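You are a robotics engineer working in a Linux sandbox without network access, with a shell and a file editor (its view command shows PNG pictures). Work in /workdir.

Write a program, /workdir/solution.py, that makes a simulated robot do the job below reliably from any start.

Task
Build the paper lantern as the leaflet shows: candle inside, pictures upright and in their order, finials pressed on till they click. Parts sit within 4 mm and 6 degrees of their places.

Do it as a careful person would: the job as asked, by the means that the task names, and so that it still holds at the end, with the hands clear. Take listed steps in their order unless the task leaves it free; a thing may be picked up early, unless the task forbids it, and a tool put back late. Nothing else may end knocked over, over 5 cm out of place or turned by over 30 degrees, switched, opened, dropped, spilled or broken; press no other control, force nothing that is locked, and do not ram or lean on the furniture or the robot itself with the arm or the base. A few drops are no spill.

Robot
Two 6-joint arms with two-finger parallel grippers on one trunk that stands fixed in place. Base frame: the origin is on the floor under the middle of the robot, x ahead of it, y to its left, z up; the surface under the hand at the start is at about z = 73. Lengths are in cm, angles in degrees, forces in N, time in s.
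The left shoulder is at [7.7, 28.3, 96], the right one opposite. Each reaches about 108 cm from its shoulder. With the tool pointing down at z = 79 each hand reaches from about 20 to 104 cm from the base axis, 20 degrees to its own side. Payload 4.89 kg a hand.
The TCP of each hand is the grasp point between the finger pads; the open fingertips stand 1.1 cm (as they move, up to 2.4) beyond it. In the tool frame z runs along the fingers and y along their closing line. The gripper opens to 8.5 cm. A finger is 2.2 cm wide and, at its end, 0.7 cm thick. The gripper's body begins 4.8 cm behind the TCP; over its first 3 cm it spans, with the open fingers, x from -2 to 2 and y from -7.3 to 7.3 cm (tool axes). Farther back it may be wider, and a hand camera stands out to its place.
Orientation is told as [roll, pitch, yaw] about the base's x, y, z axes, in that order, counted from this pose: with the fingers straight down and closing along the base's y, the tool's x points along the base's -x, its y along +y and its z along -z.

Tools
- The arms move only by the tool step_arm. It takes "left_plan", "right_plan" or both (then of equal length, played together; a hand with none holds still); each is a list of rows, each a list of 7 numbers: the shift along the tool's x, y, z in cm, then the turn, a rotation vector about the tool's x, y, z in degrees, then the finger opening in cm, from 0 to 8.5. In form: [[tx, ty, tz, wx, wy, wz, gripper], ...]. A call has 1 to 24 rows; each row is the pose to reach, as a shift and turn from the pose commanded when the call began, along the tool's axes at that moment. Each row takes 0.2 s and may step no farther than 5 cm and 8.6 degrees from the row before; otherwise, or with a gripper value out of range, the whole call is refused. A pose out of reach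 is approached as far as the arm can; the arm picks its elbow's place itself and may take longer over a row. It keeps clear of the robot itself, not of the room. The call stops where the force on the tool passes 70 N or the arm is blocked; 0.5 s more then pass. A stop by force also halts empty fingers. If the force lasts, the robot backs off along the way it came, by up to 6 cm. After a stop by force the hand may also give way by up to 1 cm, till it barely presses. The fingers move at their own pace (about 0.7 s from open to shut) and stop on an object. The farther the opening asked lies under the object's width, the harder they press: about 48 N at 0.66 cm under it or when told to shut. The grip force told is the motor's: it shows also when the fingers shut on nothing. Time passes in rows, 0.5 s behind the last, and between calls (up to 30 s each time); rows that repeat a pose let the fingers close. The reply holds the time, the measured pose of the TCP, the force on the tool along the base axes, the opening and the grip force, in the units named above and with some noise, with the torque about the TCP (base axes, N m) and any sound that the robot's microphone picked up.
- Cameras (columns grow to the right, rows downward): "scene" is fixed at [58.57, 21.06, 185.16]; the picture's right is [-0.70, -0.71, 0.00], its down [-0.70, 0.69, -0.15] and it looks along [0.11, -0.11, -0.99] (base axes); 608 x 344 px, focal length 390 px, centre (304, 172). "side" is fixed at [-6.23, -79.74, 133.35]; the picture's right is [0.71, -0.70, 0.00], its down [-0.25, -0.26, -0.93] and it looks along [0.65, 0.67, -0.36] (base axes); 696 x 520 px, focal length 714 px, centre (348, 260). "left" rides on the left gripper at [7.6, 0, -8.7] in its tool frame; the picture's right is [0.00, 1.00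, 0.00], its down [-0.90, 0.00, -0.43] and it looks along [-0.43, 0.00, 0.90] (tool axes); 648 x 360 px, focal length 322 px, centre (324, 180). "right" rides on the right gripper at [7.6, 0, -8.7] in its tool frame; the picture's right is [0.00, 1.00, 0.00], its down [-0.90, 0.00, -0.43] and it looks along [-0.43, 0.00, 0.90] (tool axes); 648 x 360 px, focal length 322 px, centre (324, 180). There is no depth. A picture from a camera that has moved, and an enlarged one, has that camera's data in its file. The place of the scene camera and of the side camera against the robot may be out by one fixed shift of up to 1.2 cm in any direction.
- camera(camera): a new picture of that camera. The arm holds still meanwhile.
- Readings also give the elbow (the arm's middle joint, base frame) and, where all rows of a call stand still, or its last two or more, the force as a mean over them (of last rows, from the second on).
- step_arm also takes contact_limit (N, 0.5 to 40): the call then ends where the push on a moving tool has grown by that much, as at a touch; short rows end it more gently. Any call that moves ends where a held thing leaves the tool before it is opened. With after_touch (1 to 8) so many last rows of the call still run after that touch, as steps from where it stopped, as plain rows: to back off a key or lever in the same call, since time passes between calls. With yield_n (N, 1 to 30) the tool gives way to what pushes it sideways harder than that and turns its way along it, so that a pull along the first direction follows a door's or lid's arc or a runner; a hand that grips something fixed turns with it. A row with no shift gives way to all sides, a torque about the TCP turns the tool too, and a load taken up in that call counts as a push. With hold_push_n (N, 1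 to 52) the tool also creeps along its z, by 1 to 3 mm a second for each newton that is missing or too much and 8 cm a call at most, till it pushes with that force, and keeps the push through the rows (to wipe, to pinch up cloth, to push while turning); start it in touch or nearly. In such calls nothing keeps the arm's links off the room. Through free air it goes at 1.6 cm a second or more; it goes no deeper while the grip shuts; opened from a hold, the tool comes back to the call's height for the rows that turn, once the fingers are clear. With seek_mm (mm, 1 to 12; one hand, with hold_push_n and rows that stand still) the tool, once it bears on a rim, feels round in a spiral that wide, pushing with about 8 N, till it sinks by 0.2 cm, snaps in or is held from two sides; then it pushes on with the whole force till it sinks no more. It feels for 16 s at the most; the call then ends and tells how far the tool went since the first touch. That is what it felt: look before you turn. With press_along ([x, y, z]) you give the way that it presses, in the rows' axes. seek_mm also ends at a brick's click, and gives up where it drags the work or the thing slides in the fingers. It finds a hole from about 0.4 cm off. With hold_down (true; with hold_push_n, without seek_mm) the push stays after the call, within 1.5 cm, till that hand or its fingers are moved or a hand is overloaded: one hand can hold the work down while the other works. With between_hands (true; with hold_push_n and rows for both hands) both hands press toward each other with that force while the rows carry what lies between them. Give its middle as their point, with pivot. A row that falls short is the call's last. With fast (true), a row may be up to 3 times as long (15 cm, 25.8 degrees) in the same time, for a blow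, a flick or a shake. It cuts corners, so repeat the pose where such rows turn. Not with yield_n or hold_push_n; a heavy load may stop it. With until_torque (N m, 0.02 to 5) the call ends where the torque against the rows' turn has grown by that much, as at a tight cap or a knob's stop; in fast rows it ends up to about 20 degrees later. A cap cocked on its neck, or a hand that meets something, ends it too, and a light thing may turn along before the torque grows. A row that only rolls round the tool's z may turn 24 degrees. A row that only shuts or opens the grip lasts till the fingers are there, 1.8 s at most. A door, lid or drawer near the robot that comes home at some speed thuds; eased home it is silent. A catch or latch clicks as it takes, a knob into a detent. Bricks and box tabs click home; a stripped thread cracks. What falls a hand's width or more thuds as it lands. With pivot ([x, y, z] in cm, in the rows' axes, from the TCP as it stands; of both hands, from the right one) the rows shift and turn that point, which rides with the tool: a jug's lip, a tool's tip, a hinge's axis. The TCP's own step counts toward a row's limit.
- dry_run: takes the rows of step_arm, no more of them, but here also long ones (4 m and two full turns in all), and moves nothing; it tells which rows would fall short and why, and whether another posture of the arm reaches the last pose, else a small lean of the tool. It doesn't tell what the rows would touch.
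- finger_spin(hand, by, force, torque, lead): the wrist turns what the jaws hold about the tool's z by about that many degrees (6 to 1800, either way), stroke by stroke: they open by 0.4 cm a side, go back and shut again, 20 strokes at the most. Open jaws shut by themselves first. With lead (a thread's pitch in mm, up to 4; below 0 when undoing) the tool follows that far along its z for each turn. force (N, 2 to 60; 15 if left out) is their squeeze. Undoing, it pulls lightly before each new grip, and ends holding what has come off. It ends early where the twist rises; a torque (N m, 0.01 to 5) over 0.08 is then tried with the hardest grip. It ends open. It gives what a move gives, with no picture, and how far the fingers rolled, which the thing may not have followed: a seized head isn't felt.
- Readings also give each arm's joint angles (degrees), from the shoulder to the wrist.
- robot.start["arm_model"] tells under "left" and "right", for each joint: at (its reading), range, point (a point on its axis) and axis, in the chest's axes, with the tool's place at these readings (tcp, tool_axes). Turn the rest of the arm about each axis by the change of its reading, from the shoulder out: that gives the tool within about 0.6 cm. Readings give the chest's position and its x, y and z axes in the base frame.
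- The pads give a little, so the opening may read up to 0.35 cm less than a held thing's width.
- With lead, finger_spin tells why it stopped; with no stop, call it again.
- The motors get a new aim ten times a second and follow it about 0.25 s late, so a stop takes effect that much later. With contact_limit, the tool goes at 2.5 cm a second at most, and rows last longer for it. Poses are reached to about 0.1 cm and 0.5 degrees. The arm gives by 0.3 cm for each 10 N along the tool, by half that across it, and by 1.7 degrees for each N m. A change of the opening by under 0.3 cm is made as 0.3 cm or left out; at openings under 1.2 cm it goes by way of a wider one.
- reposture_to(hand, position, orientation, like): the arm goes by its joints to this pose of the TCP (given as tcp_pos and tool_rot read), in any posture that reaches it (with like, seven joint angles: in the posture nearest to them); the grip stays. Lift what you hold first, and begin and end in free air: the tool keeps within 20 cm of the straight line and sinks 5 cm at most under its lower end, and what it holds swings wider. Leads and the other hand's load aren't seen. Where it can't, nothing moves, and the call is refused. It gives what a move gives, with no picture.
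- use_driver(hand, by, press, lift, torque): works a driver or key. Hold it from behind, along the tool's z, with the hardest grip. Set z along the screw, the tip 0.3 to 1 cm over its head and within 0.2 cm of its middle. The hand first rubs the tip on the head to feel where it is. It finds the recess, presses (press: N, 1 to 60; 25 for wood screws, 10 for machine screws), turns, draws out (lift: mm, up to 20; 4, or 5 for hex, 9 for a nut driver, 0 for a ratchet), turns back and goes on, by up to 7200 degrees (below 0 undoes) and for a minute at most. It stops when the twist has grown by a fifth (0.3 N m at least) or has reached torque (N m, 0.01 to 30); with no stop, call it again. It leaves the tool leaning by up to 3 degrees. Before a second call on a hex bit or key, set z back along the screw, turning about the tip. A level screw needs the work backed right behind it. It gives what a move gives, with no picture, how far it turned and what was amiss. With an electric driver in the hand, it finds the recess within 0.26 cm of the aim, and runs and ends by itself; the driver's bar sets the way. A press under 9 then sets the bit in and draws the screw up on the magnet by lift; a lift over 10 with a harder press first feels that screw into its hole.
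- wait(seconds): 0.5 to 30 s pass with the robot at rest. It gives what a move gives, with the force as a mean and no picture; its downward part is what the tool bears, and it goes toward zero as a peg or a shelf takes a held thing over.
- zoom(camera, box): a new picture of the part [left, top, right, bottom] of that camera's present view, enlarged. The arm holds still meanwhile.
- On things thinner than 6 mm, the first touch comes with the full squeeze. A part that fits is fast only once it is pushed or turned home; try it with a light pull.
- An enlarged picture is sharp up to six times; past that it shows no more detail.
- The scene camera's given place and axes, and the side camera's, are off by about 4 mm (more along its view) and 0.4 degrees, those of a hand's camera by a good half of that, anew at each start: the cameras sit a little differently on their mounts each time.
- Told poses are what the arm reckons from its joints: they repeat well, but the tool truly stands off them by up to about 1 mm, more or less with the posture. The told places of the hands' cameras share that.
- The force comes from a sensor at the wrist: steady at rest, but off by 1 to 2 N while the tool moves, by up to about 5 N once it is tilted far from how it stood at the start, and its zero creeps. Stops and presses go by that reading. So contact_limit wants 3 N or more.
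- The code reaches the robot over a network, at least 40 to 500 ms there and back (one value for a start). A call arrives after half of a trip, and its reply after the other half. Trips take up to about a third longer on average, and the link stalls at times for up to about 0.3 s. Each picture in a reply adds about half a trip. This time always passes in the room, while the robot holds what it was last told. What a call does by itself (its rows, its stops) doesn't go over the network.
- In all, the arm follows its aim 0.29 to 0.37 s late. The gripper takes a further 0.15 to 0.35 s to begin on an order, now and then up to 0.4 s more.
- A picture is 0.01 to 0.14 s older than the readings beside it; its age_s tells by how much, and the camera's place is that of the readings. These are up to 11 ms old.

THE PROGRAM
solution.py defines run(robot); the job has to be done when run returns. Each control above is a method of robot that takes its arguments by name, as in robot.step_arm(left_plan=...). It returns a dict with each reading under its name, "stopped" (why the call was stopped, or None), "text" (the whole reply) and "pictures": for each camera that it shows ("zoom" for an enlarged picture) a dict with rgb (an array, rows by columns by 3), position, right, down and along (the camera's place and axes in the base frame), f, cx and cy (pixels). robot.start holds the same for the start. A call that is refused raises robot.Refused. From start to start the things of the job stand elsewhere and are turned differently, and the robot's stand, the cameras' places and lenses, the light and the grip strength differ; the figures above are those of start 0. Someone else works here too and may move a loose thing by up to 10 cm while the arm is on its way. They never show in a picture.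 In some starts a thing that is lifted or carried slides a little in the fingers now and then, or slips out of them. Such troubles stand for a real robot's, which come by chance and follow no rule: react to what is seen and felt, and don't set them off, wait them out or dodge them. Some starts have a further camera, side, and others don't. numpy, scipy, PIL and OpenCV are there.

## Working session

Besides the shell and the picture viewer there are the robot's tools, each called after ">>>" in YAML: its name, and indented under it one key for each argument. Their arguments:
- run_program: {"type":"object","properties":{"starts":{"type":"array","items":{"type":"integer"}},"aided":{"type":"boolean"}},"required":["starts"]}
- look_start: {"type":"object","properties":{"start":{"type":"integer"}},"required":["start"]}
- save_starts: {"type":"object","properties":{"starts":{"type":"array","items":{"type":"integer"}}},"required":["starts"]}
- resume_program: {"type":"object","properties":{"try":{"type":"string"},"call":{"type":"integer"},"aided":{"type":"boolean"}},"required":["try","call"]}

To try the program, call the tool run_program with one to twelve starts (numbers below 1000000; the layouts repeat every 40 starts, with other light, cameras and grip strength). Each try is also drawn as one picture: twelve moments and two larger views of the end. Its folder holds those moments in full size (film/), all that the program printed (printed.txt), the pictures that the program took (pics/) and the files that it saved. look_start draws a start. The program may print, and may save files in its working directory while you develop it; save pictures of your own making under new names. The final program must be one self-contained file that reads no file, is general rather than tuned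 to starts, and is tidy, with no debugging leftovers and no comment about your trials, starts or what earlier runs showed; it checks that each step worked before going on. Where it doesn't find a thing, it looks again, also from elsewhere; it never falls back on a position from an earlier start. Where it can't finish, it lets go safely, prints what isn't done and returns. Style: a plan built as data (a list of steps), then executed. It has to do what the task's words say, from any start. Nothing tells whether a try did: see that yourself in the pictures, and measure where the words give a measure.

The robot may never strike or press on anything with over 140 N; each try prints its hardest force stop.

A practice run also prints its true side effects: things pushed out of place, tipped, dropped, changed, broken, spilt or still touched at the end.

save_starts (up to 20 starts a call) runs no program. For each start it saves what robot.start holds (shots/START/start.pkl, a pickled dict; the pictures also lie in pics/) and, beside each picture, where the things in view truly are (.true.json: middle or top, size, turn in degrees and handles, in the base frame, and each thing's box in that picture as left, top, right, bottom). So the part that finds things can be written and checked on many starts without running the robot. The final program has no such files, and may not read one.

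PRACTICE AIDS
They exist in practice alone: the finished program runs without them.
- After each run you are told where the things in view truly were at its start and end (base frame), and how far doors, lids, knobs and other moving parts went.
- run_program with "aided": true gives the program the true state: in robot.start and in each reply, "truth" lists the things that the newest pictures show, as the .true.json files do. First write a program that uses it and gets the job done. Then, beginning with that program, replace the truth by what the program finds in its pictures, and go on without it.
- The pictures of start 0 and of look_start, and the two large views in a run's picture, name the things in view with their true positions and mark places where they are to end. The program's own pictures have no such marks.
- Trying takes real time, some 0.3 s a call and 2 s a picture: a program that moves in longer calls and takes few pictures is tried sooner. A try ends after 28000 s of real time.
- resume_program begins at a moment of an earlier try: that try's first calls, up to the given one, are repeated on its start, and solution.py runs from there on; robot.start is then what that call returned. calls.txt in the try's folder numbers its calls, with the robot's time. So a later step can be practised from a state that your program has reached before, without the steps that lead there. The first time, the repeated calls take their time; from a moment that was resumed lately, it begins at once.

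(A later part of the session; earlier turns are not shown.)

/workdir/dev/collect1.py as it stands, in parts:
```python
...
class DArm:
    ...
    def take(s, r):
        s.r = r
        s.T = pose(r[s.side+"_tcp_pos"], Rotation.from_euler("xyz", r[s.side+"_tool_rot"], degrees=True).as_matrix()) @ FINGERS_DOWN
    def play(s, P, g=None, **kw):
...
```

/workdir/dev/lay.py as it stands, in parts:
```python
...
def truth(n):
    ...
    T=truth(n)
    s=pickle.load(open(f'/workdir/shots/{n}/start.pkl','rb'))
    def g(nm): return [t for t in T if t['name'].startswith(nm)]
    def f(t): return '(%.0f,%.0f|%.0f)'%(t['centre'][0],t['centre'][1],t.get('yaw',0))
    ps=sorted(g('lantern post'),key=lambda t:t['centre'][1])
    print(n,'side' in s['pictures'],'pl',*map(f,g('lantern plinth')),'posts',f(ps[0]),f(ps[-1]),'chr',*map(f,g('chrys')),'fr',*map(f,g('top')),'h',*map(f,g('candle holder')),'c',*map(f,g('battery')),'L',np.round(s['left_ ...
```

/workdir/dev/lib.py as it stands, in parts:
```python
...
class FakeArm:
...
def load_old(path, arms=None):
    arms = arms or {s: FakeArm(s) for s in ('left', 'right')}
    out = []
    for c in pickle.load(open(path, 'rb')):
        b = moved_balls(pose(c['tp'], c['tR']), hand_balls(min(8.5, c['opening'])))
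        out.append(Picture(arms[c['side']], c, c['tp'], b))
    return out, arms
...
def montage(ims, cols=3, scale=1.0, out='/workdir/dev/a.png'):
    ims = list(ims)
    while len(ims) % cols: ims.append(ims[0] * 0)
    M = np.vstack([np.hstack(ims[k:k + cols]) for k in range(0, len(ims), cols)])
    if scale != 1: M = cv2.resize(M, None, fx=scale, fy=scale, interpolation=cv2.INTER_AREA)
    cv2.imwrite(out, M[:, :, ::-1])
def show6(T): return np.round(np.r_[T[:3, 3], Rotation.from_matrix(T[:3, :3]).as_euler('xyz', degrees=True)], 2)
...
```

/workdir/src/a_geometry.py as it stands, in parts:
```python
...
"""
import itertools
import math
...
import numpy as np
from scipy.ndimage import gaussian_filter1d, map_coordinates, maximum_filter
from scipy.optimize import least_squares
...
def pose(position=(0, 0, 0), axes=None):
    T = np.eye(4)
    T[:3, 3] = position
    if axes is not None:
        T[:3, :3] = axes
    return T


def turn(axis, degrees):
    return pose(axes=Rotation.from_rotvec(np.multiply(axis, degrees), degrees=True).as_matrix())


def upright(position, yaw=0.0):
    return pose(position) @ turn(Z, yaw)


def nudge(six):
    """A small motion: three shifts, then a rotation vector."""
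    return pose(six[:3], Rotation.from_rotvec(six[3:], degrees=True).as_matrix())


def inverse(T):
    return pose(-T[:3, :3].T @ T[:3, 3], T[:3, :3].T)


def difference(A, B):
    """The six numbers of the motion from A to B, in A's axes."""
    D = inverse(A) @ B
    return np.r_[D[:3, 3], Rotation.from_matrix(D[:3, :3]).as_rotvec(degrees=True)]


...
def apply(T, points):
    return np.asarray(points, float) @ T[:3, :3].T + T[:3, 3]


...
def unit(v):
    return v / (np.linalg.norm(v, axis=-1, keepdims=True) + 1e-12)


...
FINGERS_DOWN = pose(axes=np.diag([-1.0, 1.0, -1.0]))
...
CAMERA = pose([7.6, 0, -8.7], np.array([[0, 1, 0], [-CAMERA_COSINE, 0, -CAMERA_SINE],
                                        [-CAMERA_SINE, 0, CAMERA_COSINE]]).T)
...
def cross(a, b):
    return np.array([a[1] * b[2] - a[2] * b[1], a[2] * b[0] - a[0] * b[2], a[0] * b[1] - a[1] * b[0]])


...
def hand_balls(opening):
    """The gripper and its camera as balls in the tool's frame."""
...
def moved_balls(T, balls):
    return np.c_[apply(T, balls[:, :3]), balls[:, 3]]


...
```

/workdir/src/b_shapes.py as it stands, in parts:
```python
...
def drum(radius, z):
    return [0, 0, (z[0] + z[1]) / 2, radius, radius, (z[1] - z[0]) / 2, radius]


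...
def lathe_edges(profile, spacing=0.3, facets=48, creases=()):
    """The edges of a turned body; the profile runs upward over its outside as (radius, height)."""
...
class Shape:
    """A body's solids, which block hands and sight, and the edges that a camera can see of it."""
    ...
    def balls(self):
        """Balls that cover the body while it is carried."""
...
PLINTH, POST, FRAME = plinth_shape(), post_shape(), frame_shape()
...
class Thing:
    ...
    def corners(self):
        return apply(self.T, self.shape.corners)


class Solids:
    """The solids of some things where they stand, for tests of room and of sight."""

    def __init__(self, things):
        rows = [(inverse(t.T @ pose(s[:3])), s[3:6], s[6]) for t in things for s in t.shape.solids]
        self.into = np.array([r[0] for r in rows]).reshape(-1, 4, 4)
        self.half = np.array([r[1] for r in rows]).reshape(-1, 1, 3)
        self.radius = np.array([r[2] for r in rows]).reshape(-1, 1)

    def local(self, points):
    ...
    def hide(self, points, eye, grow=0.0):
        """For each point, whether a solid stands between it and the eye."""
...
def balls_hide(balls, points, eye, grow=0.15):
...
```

View /workdir/dev/a.png

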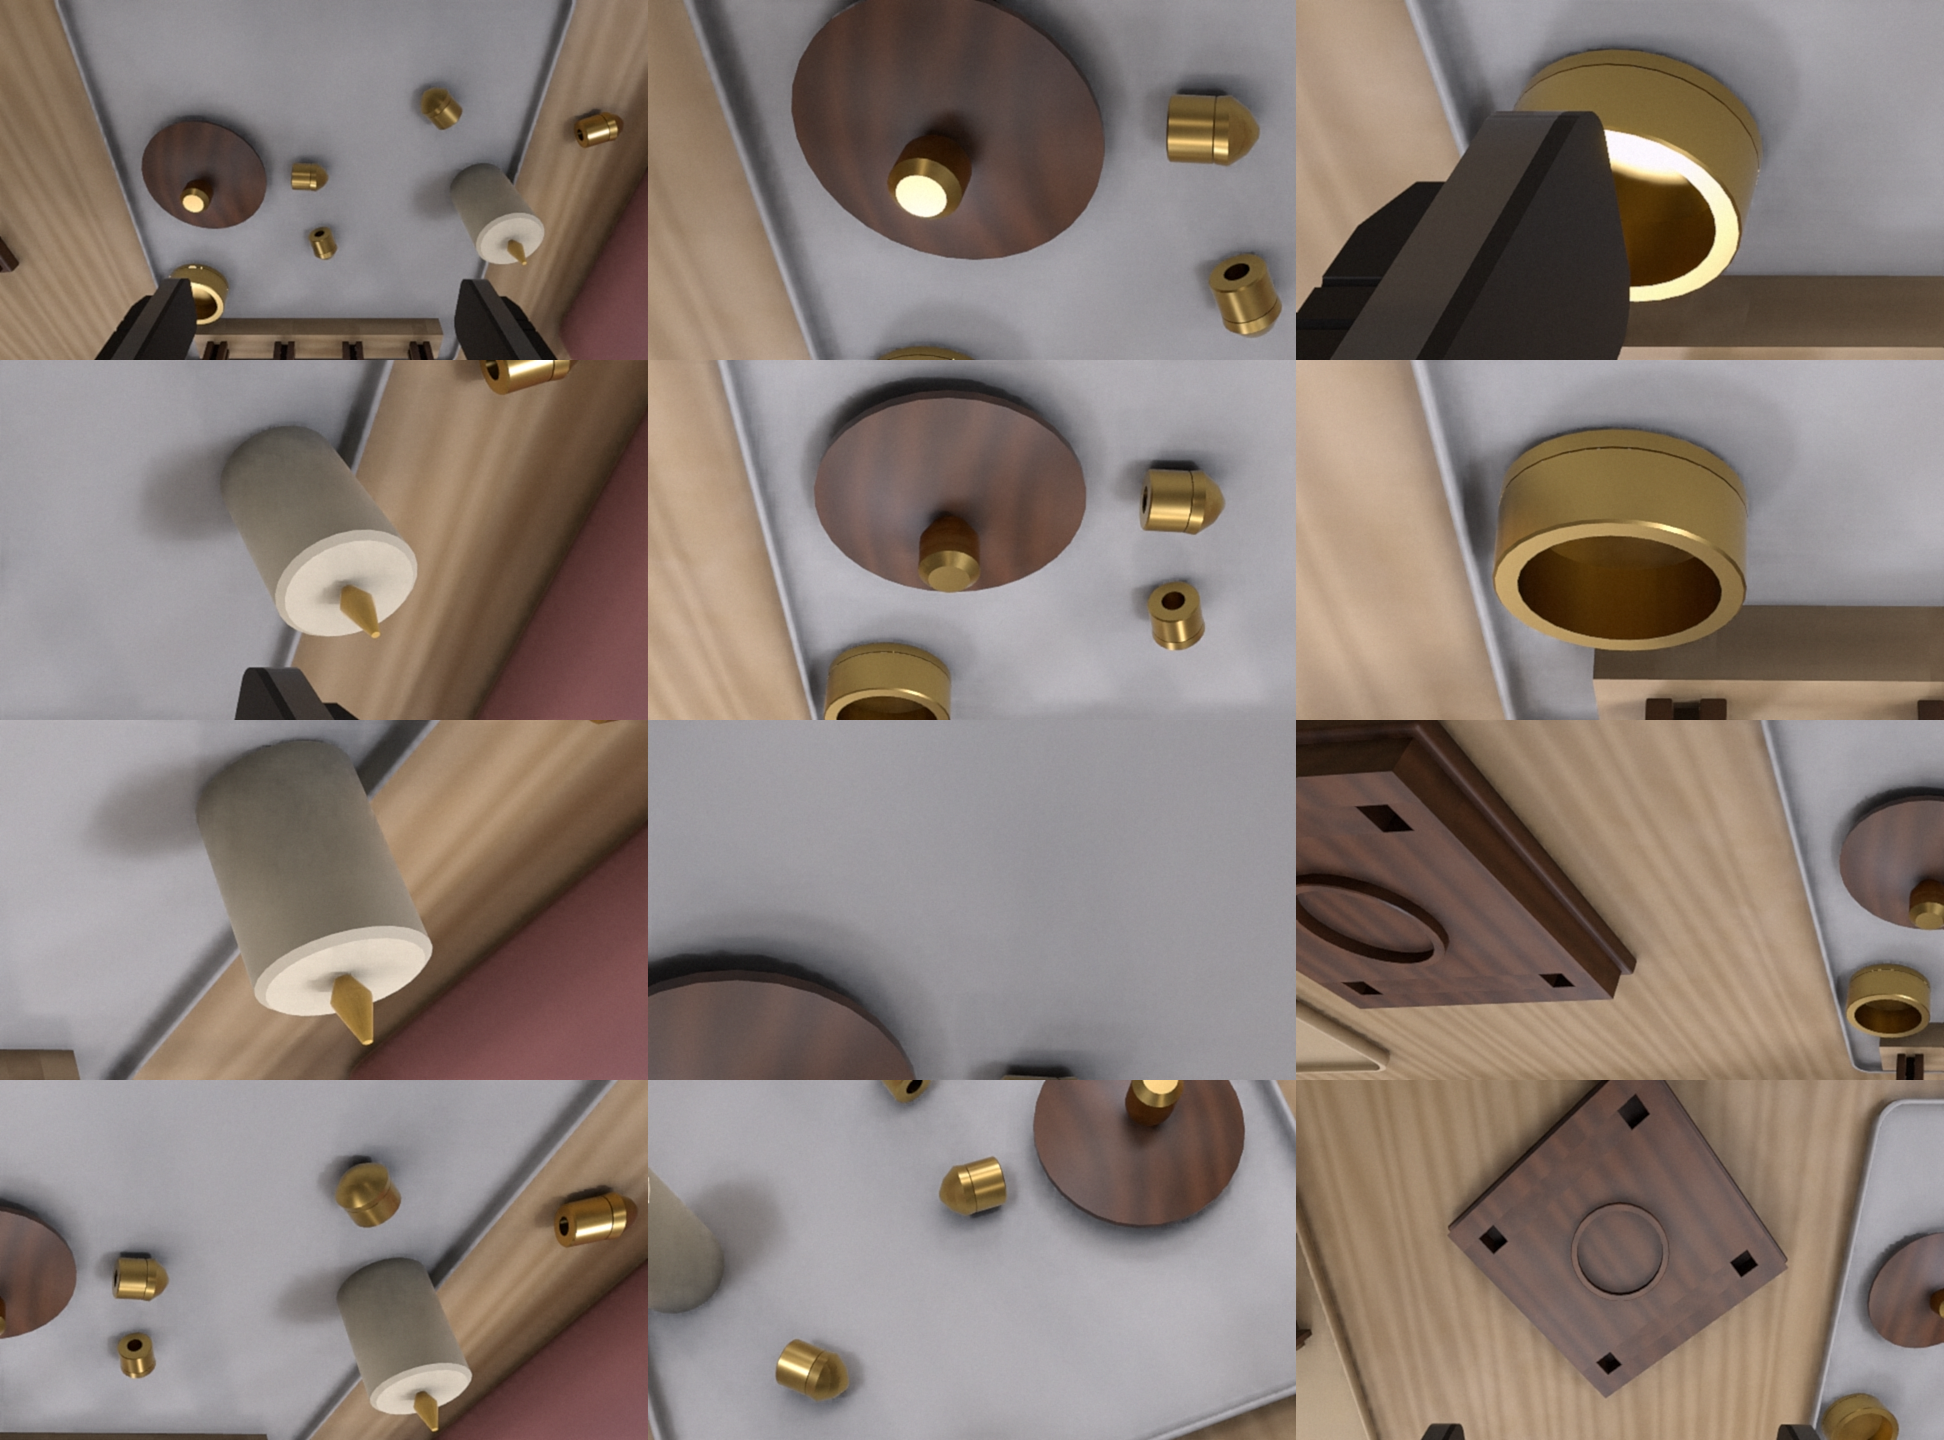

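```bash
cd /workdir && cat > src/c_vision.py <<'EOF'


# ---------------------------------------------------------------- pictures

class Picture:
    """A hand camera's picture, with the robot's own parts that stood in view as balls."""

    def __init__(self, arm, data, position, robot_balls):
        self.arm, self.balls, self.shift = arm, robot_balls, np.zeros(3)
        self.rgb = np.asarray(data["rgb"], np.float32)
        self.focal, self.centre = data["f"], np.array([data["cx"], data["cy"]])
        axes = Rotation.from_matrix(np.column_stack([data["right"], data["down"], data["along"]])).as_matrix()
        self.hand = pose(position, axes @ CAMERA[:3, :3].T)

    def camera(self):
        return pose(self.shift) @ self.hand @ CAMERA @ self.arm.mount

    def eye(self):
        return self.camera()[:3, 3]

    def pixels(self, points):
        seen = apply(inverse(self.camera()), points)
        return self.centre + self.focal * seen[..., :2] / np.maximum(seen[..., 2:], 0.01)

    def covers(self, points, border=3):
        uv = self.pixels(points)
        return np.all((uv > border) & (uv < np.array(self.rgb.shape[1::-1]) - border), axis=-1)

    def colours(self, points):
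        """The colours at a two-dimensional array of points."""
        uv = np.clip(self.pixels(points) - 0.5, -9, 9999).astype(np.float32)
        return cv2.remap(self.rgb, uv[..., 0], uv[..., 1], cv2.INTER_LINEAR, borderMode=cv2.BORDER_REPLICATE)

    @functools.cached_property
    def free(self):
        """1 at the pixels that show the room, 0 where the robot stands before it."""
        free = np.ones(self.rgb.shape[:2], np.float32)
        for ball, seen in zip(self.balls, apply(inverse(self.camera()), self.balls[:, :3])):
            if seen[2] > ball[3] + 1:
                u, v = np.clip(self.pixels(ball[:3]), -9999, 9999)
                radius = self.focal * (ball[3] + 0.2) * np.linalg.norm(seen) / seen[2] ** 2
                cv2.circle(free, (int(u), int(v)), int(radius), 0, -1)
        return free

    @functools.cached_property
    def ridges(self):
        """For each pixel, the way that an edge runs there as a doubled angle, and whether it is free."""
        smooth = cv2.GaussianBlur(self.rgb, (0, 0), 0.8)
        gx, gy = (cv2.Sobel(smooth, cv2.CV_32F, *order, scale=0.125) for order in ((1, 0), (0, 1)))
        power = (gx ** 2 + gy ** 2).mean(2) + (0.045 * (smooth.mean(2) + 25)) ** 2
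        field = np.dstack([(gy ** 2 - gx ** 2).mean(2) / power, -2 * (gx * gy).mean(2) / power])
        return np.dstack([cv2.GaussianBlur(field, (0, 0), 0.9) * self.free[..., None], self.free])


def facing_edges(things, eye, others=None):
    """The edges of the things that show from the eye, in the base frame."""
    rows = np.vstack([np.c_[apply(t.T, t.shape.edges[:, :3]),
                            (t.shape.edges[:, 3:12].reshape(-1, 3) @ t.T[:3, :3].T).reshape(-1, 9),
                            t.shape.edges[:, 12:]] for t in things])
    sight = unit(eye - rows[:, :3])
    first, second = (sight * rows[:, 6:9]).sum(1), (sight * rows[:, 9:12]).sum(1)
    keep = np.where(rows[:, 12] > 0, first * second < 0, np.maximum(first, second) > 0.02)
    keep &= np.abs((sight * rows[:, 3:6]).sum(1)) < 0.985
    rows, sight = rows[keep], sight[keep]
    lifted = rows[:, :3] + 0.03 * (rows[:, 6:9] + rows[:, 9:12])
    hidden = Solids(things).hide(lifted, eye, -0.02)
    if others is not None:
        hidden |= others.hide(lifted + 0.2 * sight, eye)
    return rows[~hidden]


# ---------------------------------------------------------------- searching the table

def sweep(picture, things, xs, ys, yaws):
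    """How well the things' edges match the picture, and how much of them shows, by yaw and place."""
    match, shown = np.zeros((2, len(yaws), len(xs), len(ys)), np.float32)
    into, tile = inverse(picture.camera()), 40
    for i, j in itertools.product(range(0, len(xs), tile), range(0, len(ys), tile)):
        places = np.stack(np.meshgrid(xs[i:i + tile], ys[j:j + tile], [0.0], indexing="ij"), -1)[:, :, 0]
        middle = places.mean((0, 1))
        if not picture.covers(middle + things[0].middle(), -40):
            continue
        shifts = ((places - middle).reshape(-1, 3) @ into[:3, :3].T).astype(np.float32)
        for k, yaw in enumerate(yaws):
            rows = facing_edges(placed(things, upright(middle, yaw)), picture.eye())
            rows = rows[np.random.default_rng(0).permutation(len(rows))[:120]]
            run = unit(picture.pixels(rows[:, :3] + 0.1 * rows[:, 3:6]) - picture.pixels(rows[:, :3]))
            x, y, z = shifts.T[:, :, None] + apply(into, rows[:, :3]).T[:, None].astype(np.float32)
            scale = np.float32(picture.focal) / np.maximum(z, 1)
            u, v = (w * scale + np.float32(centre - 0.5) for w, centre in zip((x, y), picture.centre))
            found = cv2.remap(picture.ridges, u, v, cv2.INTER_NEAREST).reshape(len(shifts), -1)
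            weights = np.zeros((len(rows), 3, 2), np.float32)
            weights[:, 0, 0], weights[:, 1, 0] = run[:, 0] ** 2 - run[:, 1] ** 2, 2 * run[:, 0] * run[:, 1]
            weights[:, 2, 1] = 1
            sums = (found @ weights.reshape(-1, 2) / len(rows)).T.reshape(2, *places.shape[:2])
            match[k, i:i + tile, j:j + tile], shown[k, i:i + tile, j:j + tile] = sums
    return match, shown


def likely_places(pictures, things, area, yaws=(0,), step=0.3, count=4):
    """The poses in the area (x, x, y, y) at which the things match best, with their merits."""
    xs, ys = np.arange(area[0], area[1], step), np.arange(area[2], area[3], step)
    match, shown = 0, 0.5
    for picture in pictures:
        one, seen = sweep(picture, things, xs, ys, yaws)
        match, shown = match + maximum_filter(one, (1, 3, 3)), shown + seen
    merit = match / shown
    best = merit.max(0)
    peaks = np.argwhere(best == maximum_filter(best, 1 + 2 * int(1.5 / step)))
    peaks = peaks[np.argsort(-best[tuple(peaks.T)])[:count]]
    return [(upright([xs[i], ys[j], 0], yaws[merit[:, i, j].argmax()]), float(best[i, j])) for i, j in peaks]


# ---------------------------------------------------------------- fitting shapes to pictures

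class Trace:
    """The edges that one picture should show of some things, and the contrast found across them."""

    def __init__(self, picture, things, others, reach):
        self.picture, eye = picture, picture.eye()
        rows = facing_edges(things, eye, others)
        rows = rows[picture.covers(rows[:, :3])]
        rows = rows[~balls_hide(picture.balls, rows[:, :3], eye)]
        self.points, self.count, sight = rows[:, :3], len(rows), unit(eye - rows[:, :3])
        self.across = unit(np.cross(sight, rows[:, 3:6]))
        self.across *= np.where((self.across * (rows[:, 9:12] + 1e-3 * rows[:, 6:9])).sum(1) < 0, -1, 1)[:, None]
        if self.count:
            self.grain = np.median(np.linalg.norm(eye - self.points, axis=1)) / picture.focal
            self.scan(np.cross(sight, self.across), rows[:, 13], reach)

    def scan(self, along, shade, reach):
        self.step = max(0.5 * self.grain, reach / 150)
        self.middle = math.ceil((reach + 4 * self.grain) / self.step)
        self.offsets = np.arange(-self.middle, self.middle + 1) * self.step
        line = self.points[:, None] + self.offsets[None, :, None] * self.across[:, None]
        width = max(1.5 * self.grain, 0.04)
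        profile = np.mean([self.picture.colours(line + s * width * along[:, None]) for s in (-1, -0.5, 0, 0.5, 1)], 0)
        blur = max(0.9 * self.grain, 0.018) / self.step
        slope = gaussian_filter1d(profile, blur, axis=1, order=1) * blur * 2.5
        self.slope = np.where(shade[:, None] == 0, np.linalg.norm(slope, axis=2) / 1.73,
                              np.maximum(slope.mean(2) * shade[:, None], 0))
        self.slope *= self.picture.covers(line, 1)
        level = gaussian_filter1d(profile.mean(2), 2 * blur, axis=1) + 25
        self.contrast = np.tanh(self.slope / level / 0.16)

    def rates(self, frame):
        """How far each edge moves across itself for each of the six motions in this frame."""
        arm, across = (self.points - frame[:3, 3]) @ frame[:3, :3], self.across @ frame[:3, :3]
        return np.c_[across, np.radians(np.cross(arm, across))]

    def peaks(self, window):
        """For each edge, the offset of the clearest contrast near it, and how clear that is."""
        window = max(window, 1.2 * self.grain)
        slope = self.slope
        crest = np.zeros(slope.shape, bool)
        crest[:, 1:-1] = (slope[:, 1:-1] > slope[:, :-2]) & (slope[:, 1:-1] >= slope[:, 2:])
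        merit = crest * self.contrast * np.exp(-0.5 * (self.offsets / window) ** 2)
        i, k = np.arange(self.count), np.clip(merit.argmax(1), 1, slope.shape[1] - 2)
        before, at, after = slope[i, k - 1], slope[i, k], slope[i, k + 1]
        fine = 0.5 * (before - after) / np.minimum(before - 2 * at + after, -1e-6)
        return self.offsets[k] + self.step * np.clip(fine, -1, 1), self.contrast[i, k] * crest[i, k]

    def weighed_peaks(self, window):
        offsets, clear = self.peaks(window)
        weights = clear ** 2 / (1 + (offsets / max(window, self.grain)) ** 2) ** 2
        return offsets, weights * min(1.0, 40 / self.count) / (0.04 ** 2 + self.grain ** 2)

    def agreement(self):
        offsets, clear = self.peaks(0.05)
        return float(np.mean(np.minimum(clear / 0.5, 1) * (np.abs(offsets) < max(0.06, 0.9 * self.grain))))


class Body:
    """Things that a fit moves as one.

    spread holds the likely size of the six motions in the frame, and search the range that is
    tried first.  After the fit, agreement is the share of the edges that the pictures confirm.
    """

    def __init__(self, things, frame, spread, search=None):
        self.things, self.origin, self.spread, self.search = things, frame, np.array(spread, float), search
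        self.six, self.agreement = np.zeros(6), 0.0

    def frame(self):
        return pose(self.origin[:3, :3] @ self.six[:3]) @ self.origin

    def placed(self):
        return placed(self.things, self.origin @ nudge(self.six) @ inverse(self.origin))

    def accept(self):
        for thing, found in zip(self.things, self.placed()):
            thing.T = found.T
        self.origin, self.six = self.frame(), np.zeros(6)

    def traces(self, pictures, others, reach):
        things = self.placed()
        found = [Trace(picture, things, others, reach) for picture in pictures]
        return [trace for trace in found if trace.count >= 6]

    def seek(self, pictures, others):
        size = max(np.linalg.norm(t.corners() - self.origin[:3, 3], axis=1).max() for t in self.things)
        for span in np.outer((1, 0.25), self.search):
            reach = np.linalg.norm(span[:3]) + 0.6 * size * math.radians(np.linalg.norm(span[3:]))
            found = self.traces(pictures, others, reach)
            if found:
                self.six += best_guess(found, self.frame(), span)


def best_guess(found, frame, spread):
    """The motion within the spread that lays the most edges on contrast."""
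    rates = [trace.rates(frame) for trace in found]
    random = np.random.default_rng(0)
    scale = np.sqrt(np.mean(np.vstack(rates) ** 2, axis=0))
    guesses, span = np.zeros((1, 6)), spread.copy()
    for children, keep in ((4000, 24), (160, 12), (160, 6), (160, 1)):
        offspring = guesses[:, None] + span * random.uniform(-1, 1, (len(guesses), children, 6))
        guesses = np.clip(np.vstack([guesses, offspring.reshape(-1, 6)]), -spread, spread)
        slack = 0.09 * np.linalg.norm(span * scale)
        merit = -0.03 * ((guesses / np.maximum(spread, 1e-6)) ** 2).sum(1)
        for trace, rate in zip(found, rates):
            contrast = gaussian_filter1d(maximum_filter(trace.contrast, (1, 1 + 2 * int(slack / trace.step))),
                                         max(0.5, slack / trace.step), axis=1)
            contrast -= contrast.mean(1, keepdims=True)
            contrast[:, [0, -1]] = 0
            k = np.clip(np.rint(guesses @ rate.T / trace.step) + trace.middle, 0, 2 * trace.middle).astype(int)
            merit += contrast[np.arange(trace.count), k].sum(1) / sum(t.count for t in found)
        guesses, span = guesses[np.argsort(-merit)[:keep]], span / 2.5
    return guesses[0]


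def solve(equations, spread, so_far):
    """The step of the unknowns that best meets (rates, offsets, weights), given their likely size."""
    rate, offset, weight = (np.concatenate(column) for column in zip(*equations))
    rate = rate * spread
    normal = rate.T @ (rate * weight[:, None]) + np.eye(len(spread))
    return spread * np.linalg.solve(normal, rate.T @ (weight * offset) - so_far / np.maximum(spread, 1e-6))


ARM_DOUBT = 0.06


def fit(pictures, bodies, others):
    """Moves the bodies till their edges lie on those in the pictures; each arm may stand a little off."""
    def blockers(body):
        return Solids(others + [thing for rest in bodies if rest is not body for thing in rest.placed()])

    arms = list({picture.arm: 0 for picture in pictures})
    spread = np.concatenate([body.spread for body in bodies] + [[ARM_DOUBT * (len(arms) - 1)] * 3 * len(arms)])
    shifts = np.zeros((len(arms), 3))
    for body in bodies:
        if body.search is not None:
            body.seek(pictures, blockers(body))
    for window in (0.12, 0.08, 0.05, 0.035, 0.035):
        equations = []
        for k, body in enumerate(bodies):
            found = body.traces(pictures, blockers(body), 3 * window)
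            counts = [min(trace.count, 60) for trace in found]
            body.agreement = sum(n * trace.agreement() for n, trace in zip(counts, found)) / max(sum(counts), 1)
            for trace in found:
                rate, column = np.zeros((trace.count, len(spread))), 6 * len(bodies) + 3 * arms.index(trace.picture.arm)
                rate[:, 6 * k:6 * k + 6], rate[:, column:column + 3] = trace.rates(body.frame()), -trace.across
                equations.append((rate, *trace.weighed_peaks(window)))
        if not equations:
            break
        step = solve(equations, spread, np.concatenate([body.six for body in bodies] + list(shifts)))
        for k, body in enumerate(bodies):
            body.six += step[6 * k:6 * k + 6]
        shifts += step[6 * len(bodies):].reshape(-1, 3)
        for picture in pictures:
            picture.shift = shifts[arms.index(picture.arm)].copy()
    for picture in pictures:
        picture.shift = np.zeros(3)


def calibrate(pictures, plinth, others):
    """Finds how each camera sits on its mount from many views of the plinth; gives each view's miss."""
    arms = list({picture.arm: 0 for picture in pictures})
    spread = np.r_[[5, 5, 0.05, 0, 0, 10], np.tile([0.3] * 6 + [ARM_DOUBT] * 3, len(arms))]
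    total, misses = np.zeros(len(spread)), []
    for _ in range(4):
        equations, misses = [], []
        for picture in pictures:
            body = Body([plinth], plinth.T, [1, 1, 1, 0.5, 0.5, 2], [1, 1, 0.5, 0, 0, 2])
            fit([picture], [body], others)
            back, column = plinth.T @ inverse(body.placed()[0].T), 6 + 9 * arms.index(picture.arm)
            for trace in body.traces([picture], Solids(others), 0.2) if body.agreement > 0.5 else []:
                offset, weight = trace.weighed_peaks(0.05)
                offset += ((trace.points - apply(back, trace.points)) * trace.across).sum(1)
                offset += trace.across @ total[column + 6:column + 9]
                rate = np.zeros((trace.count, len(spread)))
                rate[:, :6] = trace.rates(plinth.T)
                rate[:, column:column + 9] = np.c_[-trace.rates(picture.camera()), -trace.across]
                equations.append((rate, offset, weight))
                misses.append(math.sqrt(np.average(offset ** 2, weights=weight + 1e-9)))
        if not equations:
            break
        step = solve(equations, spread, total)
        total += step
        plinth.T = plinth.T @ nudge(step[:6])
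        for k, arm in enumerate(arms):
            arm.mount = arm.mount @ nudge(step[6 + 9 * k:12 + 9 * k])
    return misses
EOF
sed -i 's/^import itertools/import functools\nimport itertools/; /^from scipy.optimize/d; s/gaussian_filter1d, map_coordinates, maximum_filter/gaussian_filter1d, maximum_filter/' src/a_geometry.py
python - <<'EOF'
s=open('/workdir/src/b_shapes.py').read()
s=s.replace('''class Solids:
''','''def placed(things, motion):
    return [Thing(thing.name, thing.shape, motion @ thing.T) for thing in things]


class Solids:
''')
open('/workdir/src/b_shapes.py','w').write(s)
EOF
cat > dev/t1.py <<'EOF'
exec(open('/workdir/dev/lib.py').read())
P,arms=load_old('/workdir/runs/006_start23/shots.pkl')
for idx in ([1,2,5,6,8,12,13,14,15,20],[0,3,4,7,9,11,16,17,18,21],list(range(22))):
    for a in arms.values(): a.mount=np.eye(4)
    pl=Thing('p',PLINTH,upright([76.9,-2.5,73],4))
    t=time.time(); q=calibrate([P[i] for i in idx],pl,[]); print(np.round(q,3),time.time()-t,show6(pl.T),[np.round(difference(CAMERA,CAMERA@a.mount),3) for a in arms.values()])
    o=[]
    for p in P:
        b=Body([pl],pl.T,[1,1,0,0,0,2]); fit([p],[b],[]); o.append(b.six[[0,1,5]])
    print(np.round(o,2).T)
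pickle.dump({k:a.mount for k,a in arms.items()},open('/workdir/dev/mount23.pkl','wb'))
for p in P: print(p.arm.side[0],show6(p.camera()),end=' ')
EOF
python dev/t1.py
```

```text
[0.026 0.014 0.02  0.016 0.019 0.032 0.023 0.024 0.018 0.019] 2.035330295562744 [76.69 -2.77 73.    0.    0.    4.65] [array([-0.042, -0.091, -0.396, -0.015,  0.036, -0.156]), array([-0.07 ,  0.247,  0.094,  0.105, -0.   ,  0.127])]
[[-0.03  0.01  0.   -0.02 -0.02 -0.01 -0.    0.02  0.01  0.   -0.03 -0.02  0.01  0.02 -0.01 -0.    0.02  0.05  0.02  0.06 -0.01  0.02]
 [ 0.05  0.03  0.03  0.04  0.02  0.03  0.03  0.01  0.04  0.03  0.04 -0.02 -0.03 -0.03 -0.05 -0.03 -0.06 -0.03 -0.01 -0.04 -0.02 -0.01]
 [-0.03 -0.05 -0.01 -0.06 -0.02 -0.04 -0.01 -0.03  0.04  0.   -0.04  0.    0.01  0.05 -0.03  0.02 -0.    0.03 -0.    0.11  0.01  0.01]]
[0.018 0.015 0.024 0.021 0.012 0.023 0.021 0.016 0.019 0.019] 2.1436121463775635 [76.7  -2.77 73.    0.    0.    4.64] [array([-0.085, -0.093, -0.406, -0.035,  0.094, -0.151]), array([-0.096,  0.128,  0.099, -0.156,  0.053,  0.147])]
[[-0.03  0.01 -0.   -0.01 -0.04 -0.   -0.    0.    0.02 -0.02 -0.02  0.01  0.06  0.03  0.   -0.    0.01  0.03  0.01  0.04 -0.02  0.03]
 [ 0.04  0.02  0.02  0.03  0.01  0.04  0.04  0.02  0.05  0.01  0.03 -0.02 -0.03 -0.05 -0.02 -0.06 -0.03 -0.02 -0.03 -0.03 -0.03 -0.01]
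 [-0.   -0.01  0.02 -0.03  0.01 -0.02  0.01 -0.01  0.05  0.02 -0.01  0.01  0.01  0.06 -0.03  0.04  0.01  0.02  0.    0.09  0.    0.02]]
[0.021 0.028 0.015 0.014 0.025 0.018 0.016 0.023 0.024 0.013 0.016 0.027 0.034 0.023 0.026 0.024 0.022 0.018 0.02  0.036 0.026 0.024] 4.930894374847412 [76.7  -2.77 73.    0.    0.    4.73] [array([-0.08 , -0.086, -0.402, -0.016,  0.111, -0.237]), array([-0.091,  0.197,  0.102, -0.009,  0.064,  0.07 ])]
[[-0.03  0.01 -0.   -0.02 -0.03 -0.01 -0.01  0.01  0.01 -0.01 -0.03 -0.01  0.03  0.03 -0.01  0.    0.01  0.03  0.01  0.04 -0.01  0.02]
 [ 0.04  0.03  0.03  0.04  0.01  0.03  0.04  0.01  0.04  0.02  0.03 -0.02 -0.03 -0.04 -0.03 -0.05 -0.05 -0.03 -0.03 -0.04 -0.04 -0.  ]
 [-0.01 -0.01  0.01 -0.04  0.   -0.02  0.   -0.02  0.04  0.02 -0.02 -0.    0.01  0.05 -0.04  0.02 -0.01  0.01 -0.01  0.07 -0.02  0.  ]]
l [ 67.45  -2.75 104.96 154.53   0.08  90.27] l [ 58.07  -2.79 104.92 139.4   -0.    90.31] l [ 70.09   3.84 104.91 154.34   0.35  45.43] l [ 70.22  -9.32 104.94 154.56  -0.06 135.22] l [ 76.61   1.39 106.04 164.3   -0.08   0.3 ] l [  76.76   -6.84  106.08  164.39    0.05 -179.81] l [  74.     -0.29  104.13  179.53   -0.22 -129.84] l [ 73.94  -4.92 104.19 179.41  -0.16 -49.71] l [  68.4     7.29  101.23 -160.67   -0.09 -139.88] l [ 63.9   -2.41  93.   157.01 -26.45  34.77] l [ 73.37  -3.94 102.12 164.67  -0.14 110.33] r [ 67.9   -2.77 104.61 154.49   0.02  90.09] r [ 58.65  -2.83 104.73 139.42  -0.01  90.13] r [ 70.42   3.43 104.7  154.59  -0.14  44.98] r [ 70.54  -9.   104.61 154.37  -0.21 134.9 ] r [ 76.59   1.02 105.66 164.33   0.03  -0.11] r [ 76.79  -6.35 105.75 164.75  -0.2  179.87] r [  73.79   -0.14  103.68  179.51   -0.1  -130.21] r [ 73.64  -5.14 103.66 179.58  -0.   -49.77] r [  68.4     7.42  100.69 -160.39   -0.17 -140.3 ] r [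  68.22  -12.64  100.65 -160.56    0.09  -39.94] r [ 73.77  -3.92 101.75 164.5   -0.25 110.02] 
```

```bash
cd /workdir && cat > dev/t2.py <<'EOF'
exec(open('/workdir/dev/lib.py').read())
B,arms=load_old('/workdir/runs/009_start23/shots.pkl')
for k,m in pickle.load(open('/workdir/dev/mount23.pkl','rb')).items(): arms[k].mount=m
A,_=load_old('/workdir/runs/007_start23/shots.pkl',arms)
def rect(p,T,a,b,k):
    U,V=np.meshgrid(np.arange(a[0],a[1],1/k),np.arange(b[1],b[0],-1/k))
    im=np.ascontiguousarray((255*(p.colours(apply(T,np.dstack([U,V,0*U])))/255.)**0.7).astype(np.uint8))
    st=0.5 if k>60 else 1 if k>15 else 5
    for x in np.arange(math.ceil(a[0]/st)*st,a[1],st): cv2.line(im,(int((x-a[0])*k),0),(int((x-a[0])*k),im.shape[0]),(255,0,0)); cv2.putText(im,f"{x:g}",(int((x-a[0])*k)+2,12),0,.4,(255,0,0))
    for y in np.arange(math.ceil(b[0]/st)*st,b[1],st): cv2.line(im,(0,int((b[1]-y)*k)),(im.shape[1],int((b[1]-y)*k)),(255,0,0)); cv2.putText(im,f"{y:g}",(2,int((b[1]-y)*k)-2),0,.4,(255,0,0))
    return im
f=Thing('f',FINIAL,upright([75,28.7,74.35],80)@turn(Y,-90))
for sgn in (90,-90):
    f=Thing('f',FINIAL,upright([75,28.7,74.35],80)@turn(Y,sgn)); 
    b=Body([f],pose(f.middle()),[1,1,.2,3,3,10],[.5,.5,0,0,0,15]); fit([B[1],B[10],B[4]],[b],[]); print(sgn,b.agreement,show6(b.placed()[0].T))
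    if sgn==90: F=b.placed()[0]
ims=[]
for p in (B[1],B[10],B[4]):
    a=F.T[:3,2]; s=unit(np.cross(a,p.eye()-F.middle()))
    ims.append(rect(p,pose(F.T[:3,3],np.array([a,s,np.cross(a,s)]).T),(-.6,3.4),(-1.5,1.5),120))
for name,h,t in (('a',.5,.8),('b',.4,.8),('c',.5,.9),('d',.6,.9),('e',.6,1.),('f',.4,.7)):
  for r in (4.0,4.05,4.1):
    L=Shape([drum(r,(h,t))],lathe_edges([(0,h),(r,h),(r,t),(0,t)],creases=(2,)))
    l=Thing('l',L,upright([75,23.3,73.4])); b=Body([l],l.T,[1,1,0,0,0,0],[1,1,0,0,0,0]); fit([B[4],B[1],B[10],B[7]],[b],[]); print(h,t,r,round(b.agreement,2),show6(b.placed()[0].T)[:3])
l=b.placed()[0]
p=B[4]; s=unit(np.cross(Z,p.eye()-l.middle()))
ims.append(rect(p,pose(l.T[:3,3],np.array([s,Z,np.cross(s,Z)]).T),(-2.5,3.5),(0,4.5),80))
print([i.shape for i in ims]); montage([i[:360,:480] for i in ims],2)
EOF
python dev/t2.py
```

```text
90 0.754563985972865 [ 74.89  28.75  74.27 178.55  87.91 -97.57]
-90 0.3189608458478504 [ 74.76  28.83  74.3   -3.04 -89.    88.97]
0.5 0.8 4.0 0.65 [75.25 23.05 73.4 ]
0.5 0.8 4.05 0.68 [75.28 23.01 73.4 ]
0.5 0.8 4.1 0.88 [75.33 22.96 73.4 ]
0.4 0.8 4.0 0.64 [75.27 23.05 73.4 ]
0.4 0.8 4.05 0.66 [75.31 23.   73.4 ]
0.4 0.8 4.1 0.83 [75.33 22.94 73.4 ]
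0.5 0.9 4.0 0.65 [75.2  23.07 73.4 ]
0.5 0.9 4.05 0.74 [75.24 23.01 73.4 ]
0.5 0.9 4.1 0.91 [75.26 22.96 73.4 ]
0.6 0.9 4.0 0.66 [75.16 23.05 73.4 ]
0.6 0.9 4.05 0.72 [75.2  23.01 73.4 ]
0.6 0.9 4.1 0.97 [75.25 22.97 73.4 ]
0.6 1.0 4.0 0.64 [75.12 23.06 73.4 ]
0.6 1.0 4.05 0.93 [75.17 23.01 73.4 ]
0.6 1.0 4.1 0.94 [75.19 22.99 73.4 ]
0.4 0.7 4.0 0.64 [75.32 23.04 73.4 ]
0.4 0.7 4.05 0.67 [75.36 23.   73.4 ]
0.4 0.7 4.1 0.68 [75.41 22.95 73.4 ]
[(360, 480, 3), (360, 480, 3), (360, 480, 3), (360, 480, 3)]
```

View /workdir/dev/a.png

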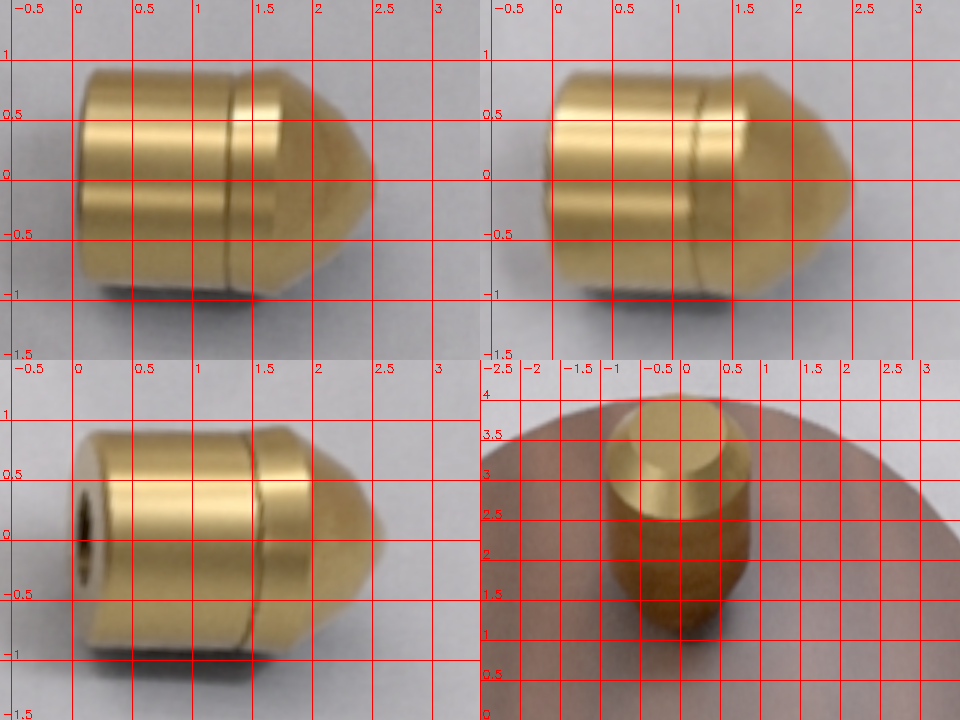

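```bash
cd /workdir && cat >> dev/lib.py <<'EOF'
def rect(p,T,a,b,k,st=None):
    U,V=np.meshgrid(np.arange(a[0],a[1],1/k),np.arange(b[1],b[0],-1/k))
    im=np.ascontiguousarray((255*(p.colours(apply(T,np.dstack([U,V,0*U])))/255.)**0.7).astype(np.uint8))
    st=st or (0.5 if k>60 else 1 if k>25 else 5)
    for x in np.arange(math.ceil(a[0]/st)*st,a[1],st): cv2.line(im,(int((x-a[0])*k),0),(int((x-a[0])*k),im.shape[0]),(255,0,0)); cv2.putText(im,f"{x:g}",(int((x-a[0])*k)+2,12),0,.4,(255,0,0))
    for y in np.arange(math.ceil(b[0]/st)*st,b[1],st): cv2.line(im,(0,int((b[1]-y)*k)),(im.shape[1],int((b[1]-y)*k)),(255,0,0)); cv2.putText(im,f"{y:g}",(2,int((b[1]-y)*k)-2),0,.4,(255,0,0))
    return im
def start_pics(n):
    s=pickle.load(open(f'/workdir/shots/{n}/start.pkl','rb')); out=[]
    for side in ('left','right'):
        T=pose(s[side+'_tcp_pos'],Rotation.from_euler('xyz',s[side+'_tool_rot'],degrees=True).as_matrix())@FINGERS_DOWN
        out.append(Picture(FakeArm(side),s['pictures'][side],T[:3,3],moved_balls(T,hand_balls(8.5))))
    return out
EOF
cat > dev/t2.py <<'EOF'
exec(open('/workdir/dev/lib.py').read())
B,arms=load_old('/workdir/runs/009_start23/shots.pkl')
for k,m in pickle.load(open('/workdir/dev/mount23.pkl','rb')).items(): arms[k].mount=m
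A,_=load_old('/workdir/runs/007_start23/shots.pkl',arms)
print(len(A))
C,_=load_old('/workdir/runs/008_start13/shots.pkl')
D,_=load_old('/workdir/runs/008_start9/shots.pkl')
ims=[rect(B[13],upright([92,31,75.3]),(-32,8),(-20,20),12),rect(A[10],upright([67.4,-26.5,76.4],4),(-8,32),(-25,15),12),rect(D[2],upright([69,-16,74],-1),(-8,32),(-25,15),12),
 rect(D[0],upright([0,0,82]),(55,105),(50,100),9.6),rect(D[0],upright([0,0,73]),(55,105),(50,100),9.6),rect(start_pics(9)[0],upright([0,0,82]),(55,105),(50,100),9.6)]
montage([i[:480,:480] for i in ims],3)
EOF
python dev/t2.py
```

```text
17
```

View /workdir/dev/a.png

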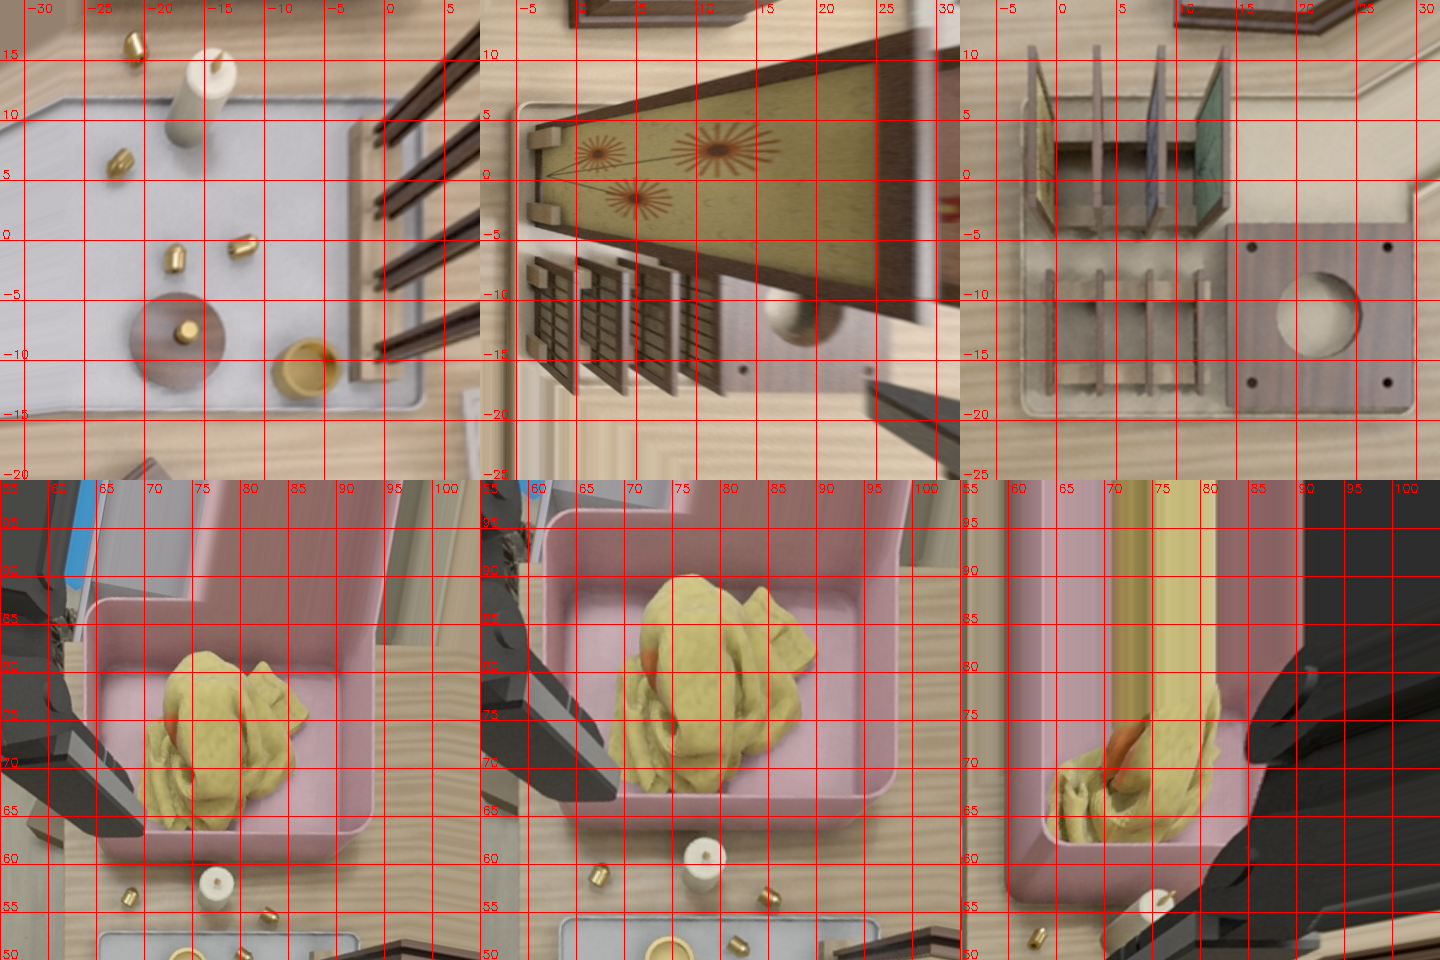

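```bash
cd /workdir && cat > dev/t2.py <<'EOF'
exec(open('/workdir/dev/lib.py').read())
sys.path.insert(0,'/workdir/dev'); from lay import truth
ims=[]
for n in range(40):
    s=pickle.load(open(f'/workdir/shots/{n}/start.pkl','rb')); c=s['pictures']['scene']
    ps=[t for t in truth(n) if t['name']=='lantern post']; m=np.mean([t['centre'] for t in ps],0)
    U,V=np.meshgrid(np.arange(52,-42,-1/3.3),np.arange(12,-38,-1/3.3))
    P=np.dstack([V+m[0],U+m[1],0*U+76])-np.array(c['position']); R=np.column_stack([c['right'],c['down'],c['along']]); d=P@R
    im=cv2.remap(np.asarray(c['rgb']),(c['cx']+c['f']*d[...,0]/d[...,2]).astype(np.float32),(c['cy']+c['f']*d[...,1]/d[...,2]).astype(np.float32),cv2.INTER_LINEAR)
    im=np.ascontiguousarray(im); cv2.line(im,(99,0),(99,200),(0,255,0)); cv2.putText(im,str(n),(2,12),0,.45,(255,255,0)); ims.append(im)
montage(ims,5)
EOF
python dev/t2.py
```

```text
(no output)
```

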